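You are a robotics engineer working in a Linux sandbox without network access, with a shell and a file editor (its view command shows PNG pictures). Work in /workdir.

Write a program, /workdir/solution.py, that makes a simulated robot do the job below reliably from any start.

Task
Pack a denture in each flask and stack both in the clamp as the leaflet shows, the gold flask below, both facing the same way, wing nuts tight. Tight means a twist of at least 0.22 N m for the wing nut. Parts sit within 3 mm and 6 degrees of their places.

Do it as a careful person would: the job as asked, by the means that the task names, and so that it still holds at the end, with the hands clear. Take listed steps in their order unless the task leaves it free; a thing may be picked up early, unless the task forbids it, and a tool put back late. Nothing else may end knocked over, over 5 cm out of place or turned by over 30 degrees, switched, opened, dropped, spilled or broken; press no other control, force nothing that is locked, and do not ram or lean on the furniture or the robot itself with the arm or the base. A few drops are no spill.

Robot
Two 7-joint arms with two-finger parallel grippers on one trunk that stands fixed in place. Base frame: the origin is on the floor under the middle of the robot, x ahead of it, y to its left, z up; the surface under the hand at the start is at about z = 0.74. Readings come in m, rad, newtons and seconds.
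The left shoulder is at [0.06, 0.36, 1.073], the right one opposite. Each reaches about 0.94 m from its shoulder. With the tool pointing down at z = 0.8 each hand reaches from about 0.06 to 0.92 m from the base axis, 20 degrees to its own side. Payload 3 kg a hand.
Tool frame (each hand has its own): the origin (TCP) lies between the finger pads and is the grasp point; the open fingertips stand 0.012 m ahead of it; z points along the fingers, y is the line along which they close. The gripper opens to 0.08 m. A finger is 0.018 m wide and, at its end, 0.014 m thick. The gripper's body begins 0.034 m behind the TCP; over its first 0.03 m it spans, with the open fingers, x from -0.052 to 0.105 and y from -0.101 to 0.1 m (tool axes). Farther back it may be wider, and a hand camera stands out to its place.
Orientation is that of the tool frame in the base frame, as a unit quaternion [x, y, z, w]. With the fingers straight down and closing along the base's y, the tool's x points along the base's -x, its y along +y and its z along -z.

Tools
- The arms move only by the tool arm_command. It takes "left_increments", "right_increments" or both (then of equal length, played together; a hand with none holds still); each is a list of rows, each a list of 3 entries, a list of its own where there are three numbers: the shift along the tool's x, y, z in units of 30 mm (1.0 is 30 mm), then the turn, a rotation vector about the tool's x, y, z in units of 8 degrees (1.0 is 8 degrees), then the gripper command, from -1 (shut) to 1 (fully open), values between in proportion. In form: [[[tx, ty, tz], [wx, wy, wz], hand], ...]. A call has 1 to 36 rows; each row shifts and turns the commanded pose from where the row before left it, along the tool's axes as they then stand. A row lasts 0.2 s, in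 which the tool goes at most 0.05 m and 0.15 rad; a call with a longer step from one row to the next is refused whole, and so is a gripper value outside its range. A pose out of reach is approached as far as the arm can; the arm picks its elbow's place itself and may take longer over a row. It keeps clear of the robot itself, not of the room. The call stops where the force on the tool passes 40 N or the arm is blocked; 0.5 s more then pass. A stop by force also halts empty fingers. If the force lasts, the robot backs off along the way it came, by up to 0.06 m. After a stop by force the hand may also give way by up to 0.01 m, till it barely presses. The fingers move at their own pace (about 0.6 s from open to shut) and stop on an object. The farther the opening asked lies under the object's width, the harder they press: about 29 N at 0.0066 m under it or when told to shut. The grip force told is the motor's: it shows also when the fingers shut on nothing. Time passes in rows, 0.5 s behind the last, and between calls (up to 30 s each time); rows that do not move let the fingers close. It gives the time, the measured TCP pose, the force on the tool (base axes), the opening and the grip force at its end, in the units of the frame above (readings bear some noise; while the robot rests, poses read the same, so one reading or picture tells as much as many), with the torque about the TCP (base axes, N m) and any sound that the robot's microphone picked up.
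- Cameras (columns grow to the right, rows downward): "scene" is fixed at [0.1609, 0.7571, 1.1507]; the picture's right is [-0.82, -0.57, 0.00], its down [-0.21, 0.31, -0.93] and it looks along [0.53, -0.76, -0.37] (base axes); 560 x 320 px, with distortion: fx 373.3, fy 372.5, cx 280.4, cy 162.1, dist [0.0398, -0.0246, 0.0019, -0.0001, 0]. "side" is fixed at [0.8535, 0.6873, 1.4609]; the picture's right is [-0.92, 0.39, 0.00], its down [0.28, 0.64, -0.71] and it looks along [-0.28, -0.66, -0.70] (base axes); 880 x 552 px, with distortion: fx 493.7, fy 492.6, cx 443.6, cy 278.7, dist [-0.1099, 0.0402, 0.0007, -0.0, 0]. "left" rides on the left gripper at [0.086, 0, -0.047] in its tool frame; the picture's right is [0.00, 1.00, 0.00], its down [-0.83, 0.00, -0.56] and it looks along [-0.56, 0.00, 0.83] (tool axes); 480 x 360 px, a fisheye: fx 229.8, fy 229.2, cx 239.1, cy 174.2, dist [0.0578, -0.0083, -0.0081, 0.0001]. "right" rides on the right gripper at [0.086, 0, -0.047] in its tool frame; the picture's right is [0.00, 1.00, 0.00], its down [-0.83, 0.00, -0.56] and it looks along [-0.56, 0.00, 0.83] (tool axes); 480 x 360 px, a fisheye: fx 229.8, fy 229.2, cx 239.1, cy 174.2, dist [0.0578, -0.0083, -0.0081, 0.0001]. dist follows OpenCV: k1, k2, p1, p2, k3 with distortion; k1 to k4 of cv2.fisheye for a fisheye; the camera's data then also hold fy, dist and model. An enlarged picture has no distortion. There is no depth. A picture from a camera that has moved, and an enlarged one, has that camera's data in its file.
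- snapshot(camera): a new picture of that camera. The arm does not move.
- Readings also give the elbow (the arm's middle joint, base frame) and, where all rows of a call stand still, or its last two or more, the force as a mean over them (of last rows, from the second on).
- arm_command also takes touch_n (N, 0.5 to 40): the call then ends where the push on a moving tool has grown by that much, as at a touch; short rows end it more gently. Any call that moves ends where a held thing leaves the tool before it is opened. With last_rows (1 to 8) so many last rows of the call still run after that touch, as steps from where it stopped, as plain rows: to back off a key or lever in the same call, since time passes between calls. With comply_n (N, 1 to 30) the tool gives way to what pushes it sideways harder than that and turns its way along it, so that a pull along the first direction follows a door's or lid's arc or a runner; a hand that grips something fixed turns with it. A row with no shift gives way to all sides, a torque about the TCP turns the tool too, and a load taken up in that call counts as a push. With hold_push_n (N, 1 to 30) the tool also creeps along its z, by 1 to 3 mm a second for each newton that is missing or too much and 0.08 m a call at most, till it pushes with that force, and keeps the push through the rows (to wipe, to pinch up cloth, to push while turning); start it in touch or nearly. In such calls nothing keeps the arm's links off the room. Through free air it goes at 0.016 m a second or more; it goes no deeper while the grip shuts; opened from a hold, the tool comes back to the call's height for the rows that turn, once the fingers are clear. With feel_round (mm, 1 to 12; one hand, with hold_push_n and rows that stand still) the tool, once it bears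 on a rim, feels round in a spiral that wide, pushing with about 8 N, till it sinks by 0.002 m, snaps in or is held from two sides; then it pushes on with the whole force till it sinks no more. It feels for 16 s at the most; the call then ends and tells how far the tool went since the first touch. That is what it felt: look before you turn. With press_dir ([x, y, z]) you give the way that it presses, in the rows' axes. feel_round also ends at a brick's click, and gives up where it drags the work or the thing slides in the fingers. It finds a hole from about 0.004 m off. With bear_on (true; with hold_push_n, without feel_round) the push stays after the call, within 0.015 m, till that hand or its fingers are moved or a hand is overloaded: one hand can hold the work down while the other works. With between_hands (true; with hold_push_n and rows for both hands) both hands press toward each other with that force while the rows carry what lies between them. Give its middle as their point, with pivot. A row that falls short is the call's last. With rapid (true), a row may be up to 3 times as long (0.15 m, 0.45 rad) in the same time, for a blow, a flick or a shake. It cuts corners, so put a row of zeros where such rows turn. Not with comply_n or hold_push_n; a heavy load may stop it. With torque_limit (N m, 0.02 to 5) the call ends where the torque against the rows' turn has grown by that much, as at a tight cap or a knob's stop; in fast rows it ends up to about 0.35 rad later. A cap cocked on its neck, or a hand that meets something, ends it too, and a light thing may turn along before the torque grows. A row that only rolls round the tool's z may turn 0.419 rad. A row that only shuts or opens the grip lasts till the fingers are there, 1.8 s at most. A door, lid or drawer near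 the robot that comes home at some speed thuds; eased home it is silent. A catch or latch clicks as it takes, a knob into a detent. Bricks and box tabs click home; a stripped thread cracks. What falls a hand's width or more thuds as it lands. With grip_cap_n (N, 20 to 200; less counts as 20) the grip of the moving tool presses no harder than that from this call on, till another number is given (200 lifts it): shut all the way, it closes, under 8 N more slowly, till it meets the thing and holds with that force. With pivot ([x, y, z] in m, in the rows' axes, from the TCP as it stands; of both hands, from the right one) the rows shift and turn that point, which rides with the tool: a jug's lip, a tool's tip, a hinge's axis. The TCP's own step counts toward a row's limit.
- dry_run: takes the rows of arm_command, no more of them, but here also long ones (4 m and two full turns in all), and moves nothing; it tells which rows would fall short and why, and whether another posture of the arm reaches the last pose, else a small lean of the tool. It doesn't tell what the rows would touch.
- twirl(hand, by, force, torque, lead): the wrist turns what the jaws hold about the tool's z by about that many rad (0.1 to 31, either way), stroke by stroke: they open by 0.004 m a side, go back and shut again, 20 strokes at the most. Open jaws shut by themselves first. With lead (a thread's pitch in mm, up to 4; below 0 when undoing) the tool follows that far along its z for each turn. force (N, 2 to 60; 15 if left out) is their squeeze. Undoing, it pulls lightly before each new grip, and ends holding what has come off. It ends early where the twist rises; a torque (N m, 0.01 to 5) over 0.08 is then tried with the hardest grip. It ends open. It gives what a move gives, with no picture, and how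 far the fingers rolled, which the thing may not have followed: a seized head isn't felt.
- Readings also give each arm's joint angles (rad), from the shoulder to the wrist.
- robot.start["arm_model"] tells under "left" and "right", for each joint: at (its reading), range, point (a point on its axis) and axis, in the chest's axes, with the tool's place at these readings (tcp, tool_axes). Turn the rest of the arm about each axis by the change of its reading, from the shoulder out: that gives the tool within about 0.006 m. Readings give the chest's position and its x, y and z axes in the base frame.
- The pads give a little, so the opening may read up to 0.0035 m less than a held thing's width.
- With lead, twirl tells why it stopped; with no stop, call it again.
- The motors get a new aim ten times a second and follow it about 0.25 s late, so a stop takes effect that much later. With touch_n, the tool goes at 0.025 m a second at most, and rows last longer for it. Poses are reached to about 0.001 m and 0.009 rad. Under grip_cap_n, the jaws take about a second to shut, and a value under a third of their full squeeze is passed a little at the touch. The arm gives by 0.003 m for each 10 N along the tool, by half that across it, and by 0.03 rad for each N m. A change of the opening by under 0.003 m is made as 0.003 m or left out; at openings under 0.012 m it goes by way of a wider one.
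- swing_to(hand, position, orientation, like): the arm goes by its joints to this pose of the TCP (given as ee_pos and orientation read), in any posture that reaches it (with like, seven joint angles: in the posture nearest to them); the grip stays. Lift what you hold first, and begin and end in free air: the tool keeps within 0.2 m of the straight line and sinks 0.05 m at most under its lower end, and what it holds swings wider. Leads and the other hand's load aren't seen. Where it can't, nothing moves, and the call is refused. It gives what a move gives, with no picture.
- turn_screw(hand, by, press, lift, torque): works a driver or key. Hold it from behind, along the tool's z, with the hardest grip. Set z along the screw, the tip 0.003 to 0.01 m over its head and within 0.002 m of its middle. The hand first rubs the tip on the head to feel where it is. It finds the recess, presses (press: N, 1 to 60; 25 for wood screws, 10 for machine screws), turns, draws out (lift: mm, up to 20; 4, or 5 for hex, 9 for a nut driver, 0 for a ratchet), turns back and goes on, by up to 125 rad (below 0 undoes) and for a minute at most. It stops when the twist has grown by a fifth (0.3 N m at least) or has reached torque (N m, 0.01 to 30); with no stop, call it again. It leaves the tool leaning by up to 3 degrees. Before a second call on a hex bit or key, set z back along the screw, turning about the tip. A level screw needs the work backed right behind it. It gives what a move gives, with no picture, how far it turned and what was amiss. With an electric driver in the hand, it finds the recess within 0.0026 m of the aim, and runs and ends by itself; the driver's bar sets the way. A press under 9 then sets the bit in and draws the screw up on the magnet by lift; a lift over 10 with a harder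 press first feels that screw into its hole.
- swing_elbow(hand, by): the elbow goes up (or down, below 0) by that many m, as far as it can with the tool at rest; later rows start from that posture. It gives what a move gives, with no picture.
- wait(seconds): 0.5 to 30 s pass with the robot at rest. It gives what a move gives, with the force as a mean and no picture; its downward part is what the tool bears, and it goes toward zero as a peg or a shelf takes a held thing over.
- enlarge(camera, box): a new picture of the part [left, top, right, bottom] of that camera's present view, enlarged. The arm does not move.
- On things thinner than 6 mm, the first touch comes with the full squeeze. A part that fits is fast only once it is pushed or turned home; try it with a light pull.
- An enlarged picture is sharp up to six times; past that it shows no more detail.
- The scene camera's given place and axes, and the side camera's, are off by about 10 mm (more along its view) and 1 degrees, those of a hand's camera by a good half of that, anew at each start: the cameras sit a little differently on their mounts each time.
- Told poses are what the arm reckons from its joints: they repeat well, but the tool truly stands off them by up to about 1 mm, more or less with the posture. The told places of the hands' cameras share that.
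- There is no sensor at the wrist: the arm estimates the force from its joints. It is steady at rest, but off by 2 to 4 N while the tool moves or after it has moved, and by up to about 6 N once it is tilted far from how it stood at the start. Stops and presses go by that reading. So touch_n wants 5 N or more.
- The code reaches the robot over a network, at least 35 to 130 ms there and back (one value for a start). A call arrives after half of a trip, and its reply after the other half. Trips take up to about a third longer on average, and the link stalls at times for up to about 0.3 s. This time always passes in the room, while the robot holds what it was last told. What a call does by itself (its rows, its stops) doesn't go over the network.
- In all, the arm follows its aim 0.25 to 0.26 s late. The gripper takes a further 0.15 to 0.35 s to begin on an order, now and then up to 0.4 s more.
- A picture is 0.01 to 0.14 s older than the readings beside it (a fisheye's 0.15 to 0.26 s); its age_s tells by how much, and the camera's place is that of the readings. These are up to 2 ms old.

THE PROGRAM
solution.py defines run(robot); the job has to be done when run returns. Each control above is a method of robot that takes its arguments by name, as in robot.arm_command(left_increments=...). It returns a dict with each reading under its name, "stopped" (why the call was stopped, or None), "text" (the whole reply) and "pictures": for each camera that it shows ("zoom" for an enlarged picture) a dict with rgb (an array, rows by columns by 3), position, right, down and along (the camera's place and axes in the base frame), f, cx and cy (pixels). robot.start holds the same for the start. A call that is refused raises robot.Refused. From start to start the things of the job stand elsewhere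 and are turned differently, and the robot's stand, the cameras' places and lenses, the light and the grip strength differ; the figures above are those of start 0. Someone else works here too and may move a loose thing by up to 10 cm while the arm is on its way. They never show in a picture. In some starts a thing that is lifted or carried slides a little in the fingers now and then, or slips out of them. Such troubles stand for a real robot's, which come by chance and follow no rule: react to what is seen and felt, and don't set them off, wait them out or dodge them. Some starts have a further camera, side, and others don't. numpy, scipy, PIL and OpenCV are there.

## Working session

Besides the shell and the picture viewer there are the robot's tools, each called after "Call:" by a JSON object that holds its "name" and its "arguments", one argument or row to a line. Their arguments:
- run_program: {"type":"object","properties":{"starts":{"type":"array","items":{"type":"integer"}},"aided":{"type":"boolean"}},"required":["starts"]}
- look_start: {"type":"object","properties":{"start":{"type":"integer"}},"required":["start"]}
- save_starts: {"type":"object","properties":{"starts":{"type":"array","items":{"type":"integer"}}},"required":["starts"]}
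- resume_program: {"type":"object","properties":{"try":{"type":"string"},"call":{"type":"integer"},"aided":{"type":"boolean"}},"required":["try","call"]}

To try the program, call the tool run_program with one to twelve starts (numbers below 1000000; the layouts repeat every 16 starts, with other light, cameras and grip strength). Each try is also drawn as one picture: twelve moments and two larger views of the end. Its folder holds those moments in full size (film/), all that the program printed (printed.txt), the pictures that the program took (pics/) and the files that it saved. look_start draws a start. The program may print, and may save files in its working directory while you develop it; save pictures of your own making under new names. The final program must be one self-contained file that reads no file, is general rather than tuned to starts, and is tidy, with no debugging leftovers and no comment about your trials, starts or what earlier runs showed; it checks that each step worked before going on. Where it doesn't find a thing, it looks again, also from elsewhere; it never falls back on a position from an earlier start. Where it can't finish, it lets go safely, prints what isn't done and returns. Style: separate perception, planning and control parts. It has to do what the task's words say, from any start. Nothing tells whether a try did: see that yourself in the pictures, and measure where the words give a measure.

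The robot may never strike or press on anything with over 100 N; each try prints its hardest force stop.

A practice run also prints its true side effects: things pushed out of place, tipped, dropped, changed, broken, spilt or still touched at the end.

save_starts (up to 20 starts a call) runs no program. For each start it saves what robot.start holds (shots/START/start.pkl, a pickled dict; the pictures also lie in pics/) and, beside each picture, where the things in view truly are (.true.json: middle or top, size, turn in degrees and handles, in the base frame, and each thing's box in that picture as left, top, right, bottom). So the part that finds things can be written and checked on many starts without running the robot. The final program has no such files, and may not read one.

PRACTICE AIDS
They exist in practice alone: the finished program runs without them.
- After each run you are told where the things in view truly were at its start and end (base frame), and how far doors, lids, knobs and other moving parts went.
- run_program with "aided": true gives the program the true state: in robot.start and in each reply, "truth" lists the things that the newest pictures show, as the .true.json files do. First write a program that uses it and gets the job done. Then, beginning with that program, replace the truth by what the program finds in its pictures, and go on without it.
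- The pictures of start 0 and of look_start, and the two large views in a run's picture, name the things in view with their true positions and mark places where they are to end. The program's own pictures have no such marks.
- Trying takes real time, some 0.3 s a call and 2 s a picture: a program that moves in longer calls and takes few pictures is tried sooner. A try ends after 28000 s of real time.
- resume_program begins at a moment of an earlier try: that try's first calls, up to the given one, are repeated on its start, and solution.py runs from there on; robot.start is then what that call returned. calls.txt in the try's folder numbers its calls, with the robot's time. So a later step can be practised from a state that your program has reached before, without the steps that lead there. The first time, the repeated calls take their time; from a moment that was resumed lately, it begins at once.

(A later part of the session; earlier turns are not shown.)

```bash
cd /workdir && sed -n 620,1180p solution.py
```

```text
    kind: Kind
    colour: str
    pose: np.ndarray
    score: float = 0.0          # how well pictures confirm it; 0 for a mere guess
    failures: tuple = ()        # poses of the tool in which it couldn't be taken

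    @property
    def middle(self):
        return apply(self.pose, self.kind.mesh.middle)

    @property
    def overturned(self):
        return not self.kind.small and tilt_of(self.pose) > 110 * DEG

    @property
    def surface(self):
        return apply(self.pose, self.kind.mesh.surface)

    @property
    def footprint(self):
        return cv2.convexHull((apply(self.pose, self.kind.mesh.corners)[:, :2] / MM).astype(np.float32))

    def overlap(self, other):
        """The share of the smaller footprint that the other one covers."""
        shared = cv2.intersectConvexConvex(self.footprint, other.footprint)[0]
        return shared / min(cv2.contourArea(self.footprint), cv2.contourArea(other.footprint))


def colour_masks(rgb):
    red, green, blue = np.moveaxis(np.log(rgb.astype(np.float32) + 8), -1, 0)
    warm, yellow = red - green, green - blue
    return {"gold": (yellow > 0.27) & (yellow > 1.5 * warm) & (warm > -0.05),
            "red": (warm > 0.25) & (warm > 2 * yellow),
            "silver": (abs(warm) < 0.2) & (abs(yellow) < 0.22),
            "any": np.ones(warm.shape, bool)}


def colour_share(kind, colour, pose, pictures):
    """The share of a part's surface that shows the colour; glare in some of the pictures is allowed for."""
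    radius, height = kind.swatch
    points = apply(pose, np.c_[circle(radius), np.full(24, height * (pose[2, 2] > 0))] * MM)
    shares = [0.0]
    for picture in best_views(pictures, pose[:3, 3], 0.02, 6):
        columns, rows = np.round(picture.project(points[picture.visible(points, picture.blockers)])).astype(int).T
        if len(rows) > 5:
            shares.append(colour_masks(picture.rgb[rows, columns])[colour].mean())
    return max(shares)


def best_views(pictures, point, radius, count=4):
    """A few pictures that show a place whole, from near by and from different sides."""
    rim = point + np.c_[circle(radius, count=8), np.zeros(8)]
    merits = {picture: picture.contains(picture.project(rim)).mean() - np.linalg.norm(picture.eye - point)
              for picture in pictures if picture.contains(picture.project(point))}
    chosen = []
    while merits and len(chosen) < count:
        chosen.append(max(merits, key=merits.get))
        del merits[chosen[-1]]
        for picture in merits:
            merits[picture] -= 0.1 * (distance(picture.pose, chosen[-1].pose) < 0.07)
    return chosen


def level_maps(picture, z, cell, reach):
    """A picture's edges laid on a level over the bench: nearness maps, coverage, and the first cell's index."""
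    height, width = picture.size
    frame = (picture.on_level(np.array([(0, 0), (width, 0), (width, height), (0, height)]), z)[:, :2] - BENCH[0]) / cell
    limit = ((BENCH[1] - BENCH[0]) / cell).astype(int)
    first = np.clip(frame.min(0).astype(int), 0, limit - 2)
    size = tuple(np.clip(frame.max(0).astype(int), first + 2, limit) - first)[::-1]
    places, normals = (part[picture.edges[2] > 0.15] for part in picture.edges[:2])
    points = picture.on_level(places, z)[:, :2]
    tangents = picture.on_level(places + normals @ [[0, 1], [-1, 0]], z)[:, :2] - points
    covered = cv2.fillConvexPoly(np.zeros(size, np.float32), np.round(frame - first).astype(np.int32), 1)
    maps = nearness_maps((points - BENCH[0]) / cell - first, tangents @ [[0, 1], [-1, 0]], size, reach)
    return maps, covered, first


def match_outline(maps, points, normals):
    """The mean edge nearness under an outline (in cells), for each place of its origin."""
    height, width = maps.shape[1:]
    pad = int(abs(points).max()) + 1
    votes = np.zeros((height + 2 * pad, width + 2 * pad), np.float32)
    for (x, y), index in zip(pad - np.round(points).astype(int), direction_bins(normals)):
        votes[y:y + height, x:x + width] += maps[index]
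    return votes[pad:-pad, pad:-pad] / len(points)


def peaks(values, apart, floor, count):
    """Column and row of the highest separate peaks."""
    values, found = values.copy(), []
    while len(found) < count and values.max() > floor:
        found.append(cv2.minMaxLoc(values)[3])
        cv2.circle(values, found[-1], int(apart), 0, -1)
    return np.array(found, int).reshape(-1, 2)


def flat_guesses(kind, pictures):
    """Likely poses of a part that stands on the table, from the outline of its upper face."""
    size = ((BENCH[1] - BENCH[0]) / CHART_CELL).astype(int)[::-1]
    chart, seen = np.zeros((EDGE_BINS, *size), np.float32), np.full(size, 0.1, np.float32)
    for picture in pictures:
        maps, covered, (left, top) = level_maps(picture, TABLE_Z + kind.level * MM, CHART_CELL, 3.0)
        window = np.s_[..., top:top + covered.shape[0], left:left + covered.shape[1]]
        chart[window] += maps
        seen[window] += covered
    chart /= np.maximum(seen, 1)
    points, directions, _ = kind.mesh.edge_points(np.array([0, 0, 9.0]), 2 * MM)
    on_face = np.flatnonzero(abs(points[:, 2] - kind.level * MM) < 1.5 * MM)
    on_face = on_face[np.linspace(0, len(on_face) - 1, 48).astype(int)]
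    best, best_yaw = np.zeros(size, np.float32), np.zeros(size)
    for yaw in kind.yaws(np.pi / round(kind.mesh.radius / (1.6 * MM))):
        match = match_outline(chart, apply(turn(z=yaw), points[on_face])[:, :2] / CHART_CELL,
                              apply(turn(z=yaw + np.pi / 2), directions[on_face]))
        best_yaw[match > best] = yaw
        best = np.maximum(best, match)
    return [shift(*(BENCH[0] + cell * CHART_CELL), TABLE_Z) @ turn(z=best_yaw[cell[1], cell[0]])
            for cell in peaks(best, 20, 0.3, 3 * len(kind.colours) + 2)]


def ring_spots(picture, z):
    """Places where a picture shows a washer's two rims, level or leaning, with the strength of each."""
    maps, _, first = level_maps(picture, z, MM, 2.2)
    rims = np.vstack([circle(11.7, count=24), circle(5.1, count=14)])
    best = 0
    for squash, angle in [(1, 0)] + list(itertools.product((0.85, 0.7, 0.55), np.arange(6) * np.pi / 6)):
        spin = turn(z=angle)[:2, :2].T
        best = np.maximum(best, match_outline(maps, rims * (1, squash) @ spin, rims * (squash, 1) @ spin))
    return [(np.r_[BENCH[0] + (cell + first) * MM, z], best[cell[1], cell[0]]) for cell in peaks(best, 10, 0.45, 6)]


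def colour_spots(picture, colour, z, known):
    """Places where a picture shows a small patch of the colour that no known thing accounts for."""
    mask = colour_masks(cv2.blur(picture.rgb, (3, 3)))[colour].astype(np.float32)
    for thing in known:
        if thing.colour == colour and picture.contains(picture.project(thing.middle), -150):
            hull = cv2.convexHull(np.round(picture.project(apply(thing.pose, thing.kind.mesh.corners))).astype(np.int32))
            cv2.fillConvexPoly(mask, hull, 0)
            cv2.polylines(mask, [hull], True, 0, 5)
    size = 7 * MM * picture.focal / (picture.eye[2] - z)
    patch = cv2.GaussianBlur(mask, (0, 0), size) - cv2.GaussianBlur(mask, (0, 0), 2.5 * size)
    pixels = peaks(patch, 3 * size, 0.15, 8)
    return list(zip(picture.on_level(pixels, z), patch[pixels[:, 1], pixels[:, 0]]))


def stances(kind, tilts):
    """A part's attitudes, as turns about its middle; tilts are (degrees, number of directions) pairs."""
    turns = [turn(z=way) @ turn(x=tilt * DEG) @ turn(z=yaw - way) for tilt, count in tilts
             for way in np.arange(count) * 2 * np.pi / count for yaw in kind.yaws((15 if kind.small else 8) * DEG)]
    return [way @ shift(*-kind.mesh.middle) for way in turns]


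def odd_stances(kind):
    """Ways in which a part may lean or lie."""
    if kind is NUT:
        return stances(NUT, [(20, 6), (42, 10)]) + [turn(z=way * DEG) @ turn(x=tilt * DEG) @ shift(*-NUT.mesh.middle)
                                                    for way in range(0, 360, 15) for tilt in (105, 180)]
    tilts = {WASHER: [(20, 6), (38, 10), (55, 12), (73, 16), (90, 17)], SPRING: [(20, 6), (90, 24)], DISC: [(18, 6), (36, 10)]}
    return stances(kind, tilts.get(kind, [(13, 6), (27, 10)]))


def overturned_stances(kind, level):
    """Ways in which a large part may lie on its head, level or anyhow, or on its side."""
    tilts = [(180, 1)] if level else [(180, 1), (167, 6), (147 if kind is DISC else 153, 10)]
    sides = [] if level else {BAR: (0, 180), **dict.fromkeys((BOTTOM, TOP, MOULD), range(0, 360, 30))}.get(kind, [])
    return stances(kind, tilts) + [turn(z=way * DEG) @ turn(x=np.pi / 2) @ turn(z=side * DEG) @ shift(*-kind.mesh.middle)
                                   for way in range(0, 360, 8) for side in sides]


def markings(mesh, pictures, fit):
    """By how much the pictures confirm, rather than deny, the edges well within a part's outline."""
    balance = 0.0
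    for picture in pictures:
        pose = polish(mesh, [picture], fit.pose).pose
        outline = picture.visible_edges(mesh, pose)
        inner = (abs(outline[0]) < 0.75 * mesh.corners.max(0))[:, :2].all(1)
        balance += (edge_score([picture], [[part[inner] for part in outline]], pose) - 0.33) * inner.sum()
    return balance


def shows_underside(kind, pictures, upright, overturned):
    """Whether the second of two fits is the true one. A denture on its teeth shows nothing but gum."""
    if overturned.score < upright.score - 0.15:
        return False
    if kind is DENTURE:
        return colour_share(replace(kind, swatch=(19, 0)), "red", overturned.pose, pictures) > 0.8
    return markings(kind.mesh, pictures, overturned) > markings(kind.mesh, pictures, upright)


def fit_anyhow(kind, pictures, middle, span):
    """Fit a part near a point, standing upright if that explains the pictures."""
    def fit(ways, play=15 * DEG, tries=4):
        doubt = FREE_DOUBT[:3] + [play] * 2 + FREE_DOUBT[5:]
        rough = locate(kind.mesh, pictures, [shift(*middle) @ way for way in ways], span, doubt, tries)
        return polish(kind.mesh, pictures, rough.pose)

    best = fit(stances(kind, [(0, 1)]), 0.05 * DEG, 2)
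    level = best.score > 0.8
    if not level:
        other = fit(odd_stances(kind))
        if other.score > best.score + (0.03 if kind.small else 0.06) and tilt_of(other.pose) > (6 if kind.small else 3.5) * DEG:
            best = other
    other = not kind.small and fit(overturned_stances(kind, level))
    return other if other and shows_underside(kind, pictures, best, other) else best


def shows_through(cover, thing, pictures):
    """How well the pictures confirm those edges of a thing that a cover would hide."""
    outlines = []
    for picture in pictures:
        outline = picture.visible_edges(thing.kind.mesh, thing.pose)
        covered = ~picture.visible(apply(thing.pose, outline[0]), apply(cover.pose, cover.kind.mesh.triangles))
        outlines.append([part[covered] for part in outline])
    return edge_score(pictures, outlines, thing.pose)


def small_fits(kind, pictures, known, z=TABLE_Z + 10 * MM):
    spots = [spot for picture in pictures for spot in
             (ring_spots(picture, z) if kind is WASHER else colour_spots(picture, kind.colours[0], z, known))]
    pegs = [apply(thing.pose, (x * MM, y * MM, BOARD.level * MM + kind.height / 2))
            for thing in known if thing.kind is BOARD for x, y in PEGS]
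    tried = []
    for point, strength in sorted(spots, key=lambda spot: -spot[1]) + [(peg, 0) for peg in pegs]:
        probe = Thing(kind, "", shift(*point))
        taken = any(probe.overlap(thing) > 0.7 for thing in known if thing.kind not in (BOARD, CLAMP, DISC))
        on_bench = (point[:2] > BENCH[0]).all() and (point[:2] < BENCH[1]).all()
        fresh = all(np.linalg.norm(point - old) > 14 * MM for old in tried)
        if on_bench and fresh and not taken and (len(tried) < 10 or not strength):
            tried.append(point)
            views = best_views(pictures, point, 20 * MM)
            if views:
                yield fit_anyhow(kind, views, point, [10 * MM] * 3)


def flat_fits(kind, pictures):
    for guess in flat_guesses(kind, pictures[::3] if len(pictures) > 12 else pictures):
        views = best_views(pictures, guess[:3, 3], min(kind.mesh.radius, 0.08), 3)
        if views and max(colour_share(kind, colour, guess, pictures) for colour in kind.colours) > 0.3:
            yaws = {BOARD: (0, 180), DENTURE: range(0, 360, 10)}.get(kind, (0,))
            yield locate(kind.mesh, views, [guess @ turn(z=yaw * DEG) for yaw in yaws], (5 * MM, 5 * MM, 0), FLAT_DOUBT)


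def grounded(kind, pose):
    """A part's pose put on the table if it nearly touches it, and flat if it nearly lies so."""
    if kind.foot(pose) > TABLE_Z + 3 * MM:
        return pose
    return levelled(pose, TABLE_Z) if tilt_of(pose) < 4 * DEG else raised(pose, TABLE_Z - kind.foot(pose))


def candidates(kind, pictures, known):
    """All that looks like a part of this kind."""
    for fit in small_fits(kind, pictures, known) if kind.small else flat_fits(kind, pictures):
        colour = next((colour for colour in kind.colours if colour_share(kind, colour, fit.pose, pictures) > 0.4), None)
        if colour:
            yield Thing(kind, colour, grounded(kind, fit.pose), fit.score)


CHANNELS = np.float32([(1 / 3, 1 / 3, 1 / 3), (1, 0, -1)])      # brightness, and warmth, which a metal's sheen changes less


def stereo_points(main, others, channel):
    """Points on whatever has edges or print, found by laying the pictures on level after level."""
    def grey(picture):
        return cv2.pyrDown(np.sqrt(picture.rgb.astype(np.float32) + 20) @ channel + 13)

    def mean(image):
        return cv2.blur(image, (7, 7))

    image, sources = grey(main), [grey(other) for other in others]
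    height, width = image.shape
    frame = np.float32([(0, 0), (width, 0), (width, height), (0, height)])
    variance = mean(image * image) - mean(image) ** 2
    depth = main.eye[2] - TABLE_Z
    levels = main.eye[2] - 1 / np.linspace(1 / (depth + 0.01), 1 / (depth - 0.22), 90)
    matches = np.ones((len(levels), height, width), np.float32)
    for match, z in zip(matches, levels):
        for other, source in zip(others, sources):
            warp = cv2.getPerspectiveTransform(np.float32(other.project(main.on_level(2 * frame, z)) / 2), frame)
            laid = cv2.warpPerspective(source, warp, (width, height))
            spread = np.maximum(variance * (mean(laid * laid) - mean(laid) ** 2), 1e-6)
            alike = (mean(image * laid) - mean(image) * mean(laid)) / np.sqrt(spread)
            np.minimum(match, alike * (cv2.erode(laid, np.ones((9, 9))) > 0), out=match)
    best = matches.argmax(0)
    rival = np.where(abs(np.arange(len(levels))[:, None, None] - best) > 5, matches, 0).max(0)
    on_edge = np.hypot(cv2.Sobel(image, -1, 1, 0), cv2.Sobel(image, -1, 0, 1)) > 1.5
    sure = (matches.max(0) > np.maximum(0.86, rival + 0.08)) & (variance > 0.04) & (matches[0] != 0)
    index = cv2.filterSpeckles(np.where(sure, best, -9).astype(np.int16), -9, 60, 2)[0]
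< truncated lines 288-301 >
...  """What is known of the bench."""

    def __init__(self):
        self.clamp = None
        self.stack = []                     # parts fitted in the clamp
        self.loose = []                     # parts still to fit, and the peg board
        self.doubtful = []                  # further things that look like parts or were seen earlier, and mere guesses
        self.clutter = np.zeros((0, 3))     # points on everything else
        self.fixtures = None                # the clutter as first seen
        self.tall = deque(maxlen=2)         # its tall points in the latest surveys, since one survey may miss them

    @property
    def things(self):
        return ([self.clamp] if self.clamp else []) + self.stack + self.loose

    def move_clamp(self, pose):
        if self.clamp is None:
            self.clamp = Thing(CLAMP, "any", pose)
        change = nearest_twin(CLAMP, pose, self.clamp.pose) @ inverse(self.clamp.pose)
        for thing in [self.clamp] + self.stack:
            thing.pose = change @ thing.pose

    def read_survey(self, triples):
        """Replace what is known of the clamp's place and the loose things by what the triples of pictures show."""
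        pictures = [picture for triple in triples for picture in triple]
        earlier, self.loose, self.doubtful = self.loose, [], []
        self.read_clamp(pictures)
        due = []
        for kind in KINDS:
            wanted = Counter(kind.colours) - Counter(thing.colour for thing in self.stack if thing.kind is kind)
            due += [(kind, colour) for colour in wanted]
            found = list(candidates(kind, pictures, self.things)) if wanted else []
            former = {thing: [old for old in earlier if old.kind is kind and old.overlap(thing) > 0.3] for thing in found}
            for thing in sorted(found, key=lambda thing: 0.2 * self.floats(thing) - 0.15 * bool(former[thing]) - thing.score):
                thing.failures = sum((old.failures for old in former[thing]), ())
                rivals = [other for other in self.things if other.kind.small == kind.small and thing.overlap(other) > 0.6]
                if wanted[thing.colour] and thing.score > (0.35 if kind.small else 0.6) and not rivals:
                    wanted[thing.colour] -= 1
                    self.loose.append(thing)
                elif thing.score > 0.35:
                    self.doubtful.append(thing)
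        points = np.vstack([stereo_points(main, others, channel) for main, *others in triples for channel in CHANNELS])
        points = points[points[:, 2] > TABLE_Z + 6 * MM]
        self.read_clutter(points)
        self.doubtful = [thing for thing in earlier + self.doubtful if not self.accounts_for(thing)]
        self.doubtful += [Thing(kind, colour, shift(*spot - kind.mesh.middle))
                          for spot in self.stray_spots(points) + self.ledges() for kind, colour in due]

    def ledges(self):
        """Places on the fitted bar, and on the lid beside it, where a small part may have come to rest."""
        return [apply(part.pose, (x, y, BAR.height + 5 * MM)) for part in self.stack if part.kind is BAR
                for x in (-0.022, 0.022) for y in (-0.015, 0.015)]

    def stray_spots(self, points):
        """Places where something lies that isn't known and wasn't there at first."""
        known = np.vstack([self.fixtures] + [thing.surface for thing in self.things])
        points = highest(points[cKDTree(known).query(points)[0] > 7 * MM], 3 * MM)
        points = points[cKDTree(self.fixtures[:, :2]).query(points[:, :2])[0] > 20 * MM]
        points = points[((points[:, :2] > BENCH[0]) & (points[:, :2] < BENCH[1])).all(1)]
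        spots = []
        while len(points) and len(spots) < 3:
            group = points[max(cKDTree(points).query_ball_point(points, 55 * MM), key=len)]
            if len(group) < 10:
                break
            spots.append(np.quantile(group, (0.05, 0.95), axis=0).mean(0))
            points = points[np.linalg.norm(points - spots[-1], axis=1) > 65 * MM]
        return spots

    def buries(self, thing):
        """Whether a thing would reach into the clamp's base or into the core of the stack."""
        core = max(part.pose[2, 3] for part in [self.clamp] + self.stack if part.kind in (CLAMP, BOTTOM, TOP, LID)) - TABLE_Z
        points = abs(apply(inverse(self.clamp.pose), thing.surface))
        return any((points < box).all(1).any() for box in ((0.07, 0.045, 0.008), (0.025, 0.025, core)))

    def accounts_for(self, thing):
        """Whether the clamp, the stack or another part of its kind is in a thing's place."""
        if self.clamp and self.buries(thing):
            return True
        return any(thing.overlap(other) > 0.6 and thing.middle[2] < other.middle[2] + 8 * MM
                   for other in self.things if other is not thing and other.kind is thing.kind)

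    def on_clamp(self, thing):
        return thing.overlap(self.clamp) > 0.3

    def floats(self, thing):
        """Whether a thing would rest neither on the table nor on anything known."""
        return thing.surface[:, 2].min() > TABLE_Z + 6 * MM and not any(
            thing.overlap(other) > 0.02 for other in self.things if other.kind is not thing.kind)

    def read_clamp(self, pictures):
        loaded = replace(CLAMP, screens=[triangle for thing in self.stack for triangle in
                                         apply(inverse(self.clamp.pose) @ thing.pose, thing.kind.mesh.triangles)])
        fits = [fit for fit in flat_fits(loaded, pictures) if fit.score > 0.55]
        if fits:
            self.move_clamp(grounded(CLAMP, max(fits, key=lambda fit: fit.score).pose))

    def read_clutter(self, points):
        """Keep the points that belong to no known thing, with a margin round the high ones."""
        if self.things:
            known = np.vstack([thing.surface for thing in self.things])
            points = points[cKDTree(known[:, :2]).query(points[:, :2])[0] > 14 * MM]
        points = highest(points, 5 * MM)
        reach = np.where(points[:, 2] > TABLE_Z + 25 * MM, 35 * MM, 12 * MM)
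        points = points[cKDTree(points).query_ball_point(points, reach, return_length=True) > 3]
        margin = points[points[:, 2] > TABLE_Z + 40 * MM, None] + np.c_[circle(4 * MM, count=4), np.full(4, 8 * MM)]
        points = np.vstack([points, *margin])
        self.tall.append(points[points[:, 2] > TABLE_Z + 0.105])
        self.clutter = highest(np.vstack([points, *self.tall]), 3 * MM)
        if self.fixtures is None:
            self.fixtures = self.clutter

    def obstacles(self, *without):
        """Points on top of everything, and columns under the high ones."""
        tops = highest(np.vstack([self.clutter] + [thing.surface for thing in self.things if thing not in without]), 3 * MM)
        columns = (highest(tops, 6 * MM)[:, None] - np.outer(np.arange(1, 16), (0, 0, 0.014))).reshape(-1, 3)
        return np.vstack([tops, columns[columns[:, 2] > TABLE_Z + 0.008]])

    def blockers(self, subject, absent=None):
        """The triangles of the things that may hide the subject."""
        return [apply(thing.pose, thing.kind.mesh.triangles) for thing in self.things
                if thing not in (subject, absent) and not (subject.kind is POST and thing.kind is CLAMP)
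                and np.linalg.norm(thing.middle - subject.middle) < thing.kind.mesh.radius + 0.1]

    def riders(self, thing, share=0.02):
        """The small parts that lie over a large one by more than the share."""
        return [other for other in self.loose if other.kind.small and not thing.kind.small
                and other.pose[2, 3] > TABLE_Z + 0.1 * MM and other.overlap(thing) > share]


def nearest_twin(kind, pose, reference):
    """Of the poses in which a part looks the same, the one turned most like the reference."""
    angle = yaw_of(inverse(pose) @ reference)
    return pose @ turn(z=angle - wrap(angle, kind.period) if kind.period else angle)


# =============================================================================
# Planning
# =============================================================================

DOWN = turn(y=np.pi)                    # the tool pointing down, its camera toward the robot
OUTWARD = {"left": 1, "right": -1}
PARKED = np.array([0.38, 0.38, 1.06])   # where the left hand waits, the right one opposite
MEETING = shift(0.5, 0, 1.12)           # where a part passes from hand to hand
UPPER_ARM, UPPER_CRANK = 0.3266, 14.63 * DEG
FOREARM, FOREARM_CRANK = 0.3928, 12.13 * DEG
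WRIST_RISE, WRIST_OFFSET = 0.207, 0.088
ROLL_MIDDLE, ROLL_SPAN = -0.785, 2.7    # of the last joint, a margin left
PAD_TIP, PAD_HALF_WIDTH = 12 * MM, 9 * MM
THREAD_LEAD = 1.25 * MM / (2 * np.pi)
POST_TOP = TABLE_Z + POST_HEIGHT * MM
WALL_Y = -0.545                         # a wall may stand as near as this at the bench's right end
HAND_BOXES = MM * np.array([
    [(-23, -101, -100), (23, 101, -34)],    # palm
    [(-32, -40, -104), (32, 40, -64)],      # flange
    [(-53, -16, -88), (0, 16, -46)],        # block opposite the camera
    [(20, -5, -105), (90, 5, -55)],         # camera stalk
    [(73, -12, -76), (106, 12, -34)],       # camera
    [(-26, -88, -140), (26, 88, -100)]])    # guiding grip


def finger_boxes(gap):
    one = MM * np.array([[(-9, 0, -6.5), (9, 14.5, 11)], [(-10, 8, -15), (10, 21, -6.5)],
                         [(-10.5, 11, -36), (10.5, 25.5, -15)]]) + (0, gap / 2, 0)
    return np.concatenate([one, np.sort(one * (1, -1, 1), axis=1)])


def box_corners(boxes):
    return np.array([corner for box in boxes for corner in itertools.product(*box.T)])


def box_clearance(boxes, points):
    """The least distance of points (one in each column) from any of the boxes."""
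    return (abs(points - boxes.mean(1)[..., None]) - np.ptp(boxes, axis=1)[..., None] / 2).max(1).min(initial=1.0)


def cylinder_clearance(middle, axis, radius, half_length, points):
    points = points - middle[:, None]
    along = axis @ points
    return np.maximum(np.sqrt(abs((points ** 2).sum(0) - along ** 2)) - radius, abs(along) - half_length).min(initial=1.0)


HAND_CORNERS = box_corners(HAND_BOXES)


def shoulder_of(side):
    return np.array([0.06, 0.36 * OUTWARD[side], 1.073])


class Posture:
    """How an arm, elbow upright, stands for a pose of its tool."""

    def __init__(self, side, tool):
        mirror, axis = OUTWARD[side], tool[:3, 2]
        flange = tool[:3, 3] - WRIST_RISE * axis - shoulder_of(side)

        def solve(roll):
            """For angles of the last joint: how far the wrist's hinge is off square to the forearm, and the rest."""
            link = -np.outer(np.cos(roll), tool[:3, 0]) - np.outer(mirror * np.sin(roll), tool[:3, 1])
            hinge = np.outer(np.cos(roll), tool[:3, 1]) - np.outer(mirror * np.sin(roll), tool[:3, 0])
            x, y, z = (flange - WRIST_OFFSET * link).T
            bearing, rise, stretch = np.arctan2(y, x), np.arctan2(z, np.hypot(x, y)), np.sqrt(x * x + y * y + z * z)
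            upper, lower = (np.arccos(np.clip((near ** 2 + stretch ** 2 - far ** 2) / (2 * near * stretch), -1, 1))
                            for near, far in ((UPPER_ARM, FOREARM), (FOREARM, UPPER_ARM)))
            lift, pitch = np.pi / 2 - rise - upper - UPPER_CRANK, rise - lower - FOREARM_CRANK
            forearm = np.stack([np.cos(bearing) * np.cos(pitch), np.sin(bearing) * np.cos(pitch), np.sin(pitch)], 1)
            twist = np.arctan2(hinge[:, 2] / np.cos(pitch), hinge[:, 1] * np.cos(bearing) - hinge[:, 0] * np.sin(bearing))
            joints = np.stack([-mirror * bearing, lift, 0 * roll, np.pi / 2 - lift - pitch, -mirror * twist,
                               np.arctan2((forearm * link).sum(1), forearm @ axis), roll], 1)
            return (forearm * hinge).sum(1), joints, stretch, link, hinge, forearm

        rolls, step = np.linspace(ROLL_MIDDLE - np.pi, ROLL_MIDDLE + np.pi, 49, retstep=True)
        miss = solve(rolls)[0]
        roots = np.flatnonzero(miss[:-1] * miss[1:] <= 0)
        _, joints, stretch, *axes = solve(rolls[roots] - step * miss[roots] / np.diff(miss)[roots])
        roll = abs(joints[:, 6] - ROLL_MIDDLE)
        across = max(-mirror * tool[1, 3], 0)
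        apart = np.linalg.norm((flange + shoulder_of(side) - PARKED * (1, -mirror, 1))[:2])
        elbow_y = shoulder_of(side)[1] - mirror * UPPER_ARM * np.sin(joints[:, 1] + UPPER_CRANK) * np.sin(joints[:, 0])
        allowed = ((stretch > 0.22) & (stretch < 0.708) & (roll < ROLL_SPAN) & (joints[:, 5] > -0.4)
                   & (abs(joints[:, 4]) < 2.0) & (across < 0.14) & (apart > 0.235) & (elbow_y > WALL_Y + 0.135))
        strain = ((np.maximum(stretch - 0.66, 0) / 0.04) ** 2 + (np.maximum(roll - 2.0, 0) / 0.45) ** 2
                  + (np.maximum(abs(joints[:, 4]) - 0.8, 0) / 0.6) ** 2 + 3 * across)
        best = np.argmin(strain - 1000 * allowed)
        self.reachable, self.stretch, self.strain, self.joints = allowed[best], stretch[best], strain[best], joints[best]
        self.link, hinge, self.forearm = (vectors[best] @ tool[:3, :3] for vectors in axes)
        self.hinge = -mirror * hinge        # toward the side on which the forearm bulges

    @property
    def solids(self):
        """Cylinders round the wrist and the forearm, in the tool frame: middle, axis, radius and half length."""
        axis = np.array([0, 0, 1.0])
        flange = -WRIST_RISE * axis
        wrist = flange - WRIST_OFFSET * self.link
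        return [(flange, axis, 0.045, 0.11), ((flange + wrist) / 2, axis, 0.048, 0.05),
                (wrist + 0.035 * self.hinge, self.hinge, 0.049, 0.092),
                (wrist - 0.1 * self.forearm + 0.085 * self.hinge, self.forearm, 0.046, 0.1),
                (wrist - 0.2 * self.forearm, self.forearm, 0.06, 0.1)]

    def clearance(self, points):
        """The least distance of points, given in the tool frame, from the wrist and the forearm."""
        return min(cylinder_clearance(*solid, points) for solid in self.solids) if points.size else 1.0

    def wall_room(self, tool, points=HAND_CORNERS):
        """How far from the wall the wrist, the forearm and the points of the tool frame stay."""
        away = tool[1, :3]
        ends = [middle @ away - half * abs(axis @ away) - radius * np.linalg.norm(np.cross(axis, away))
                for middle, axis, radius, half in self.solids]
        return tool[1, 3] + min(*ends, (points @ away).min()) - WALL_Y


class Surroundings:
    """The obstacles that matter to a hand at work near a point."""

    def __init__(self, obstacles, point, margin=2.5 * MM):
        apart, height = np.linalg.norm(obstacles[:, :2] - point[:2], axis=1), obstacles[:, 2] - TABLE_Z
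        self.close = obstacles[apart < 0.11]
        self.near = obstacles[(apart < 0.2) & (height > 0.008)]
        self.tall = obstacles[(apart < 0.5) & (height > 0.07)]
        self.margin, self.costs = margin, {}

    def cost(self, side, tool, gap):
```

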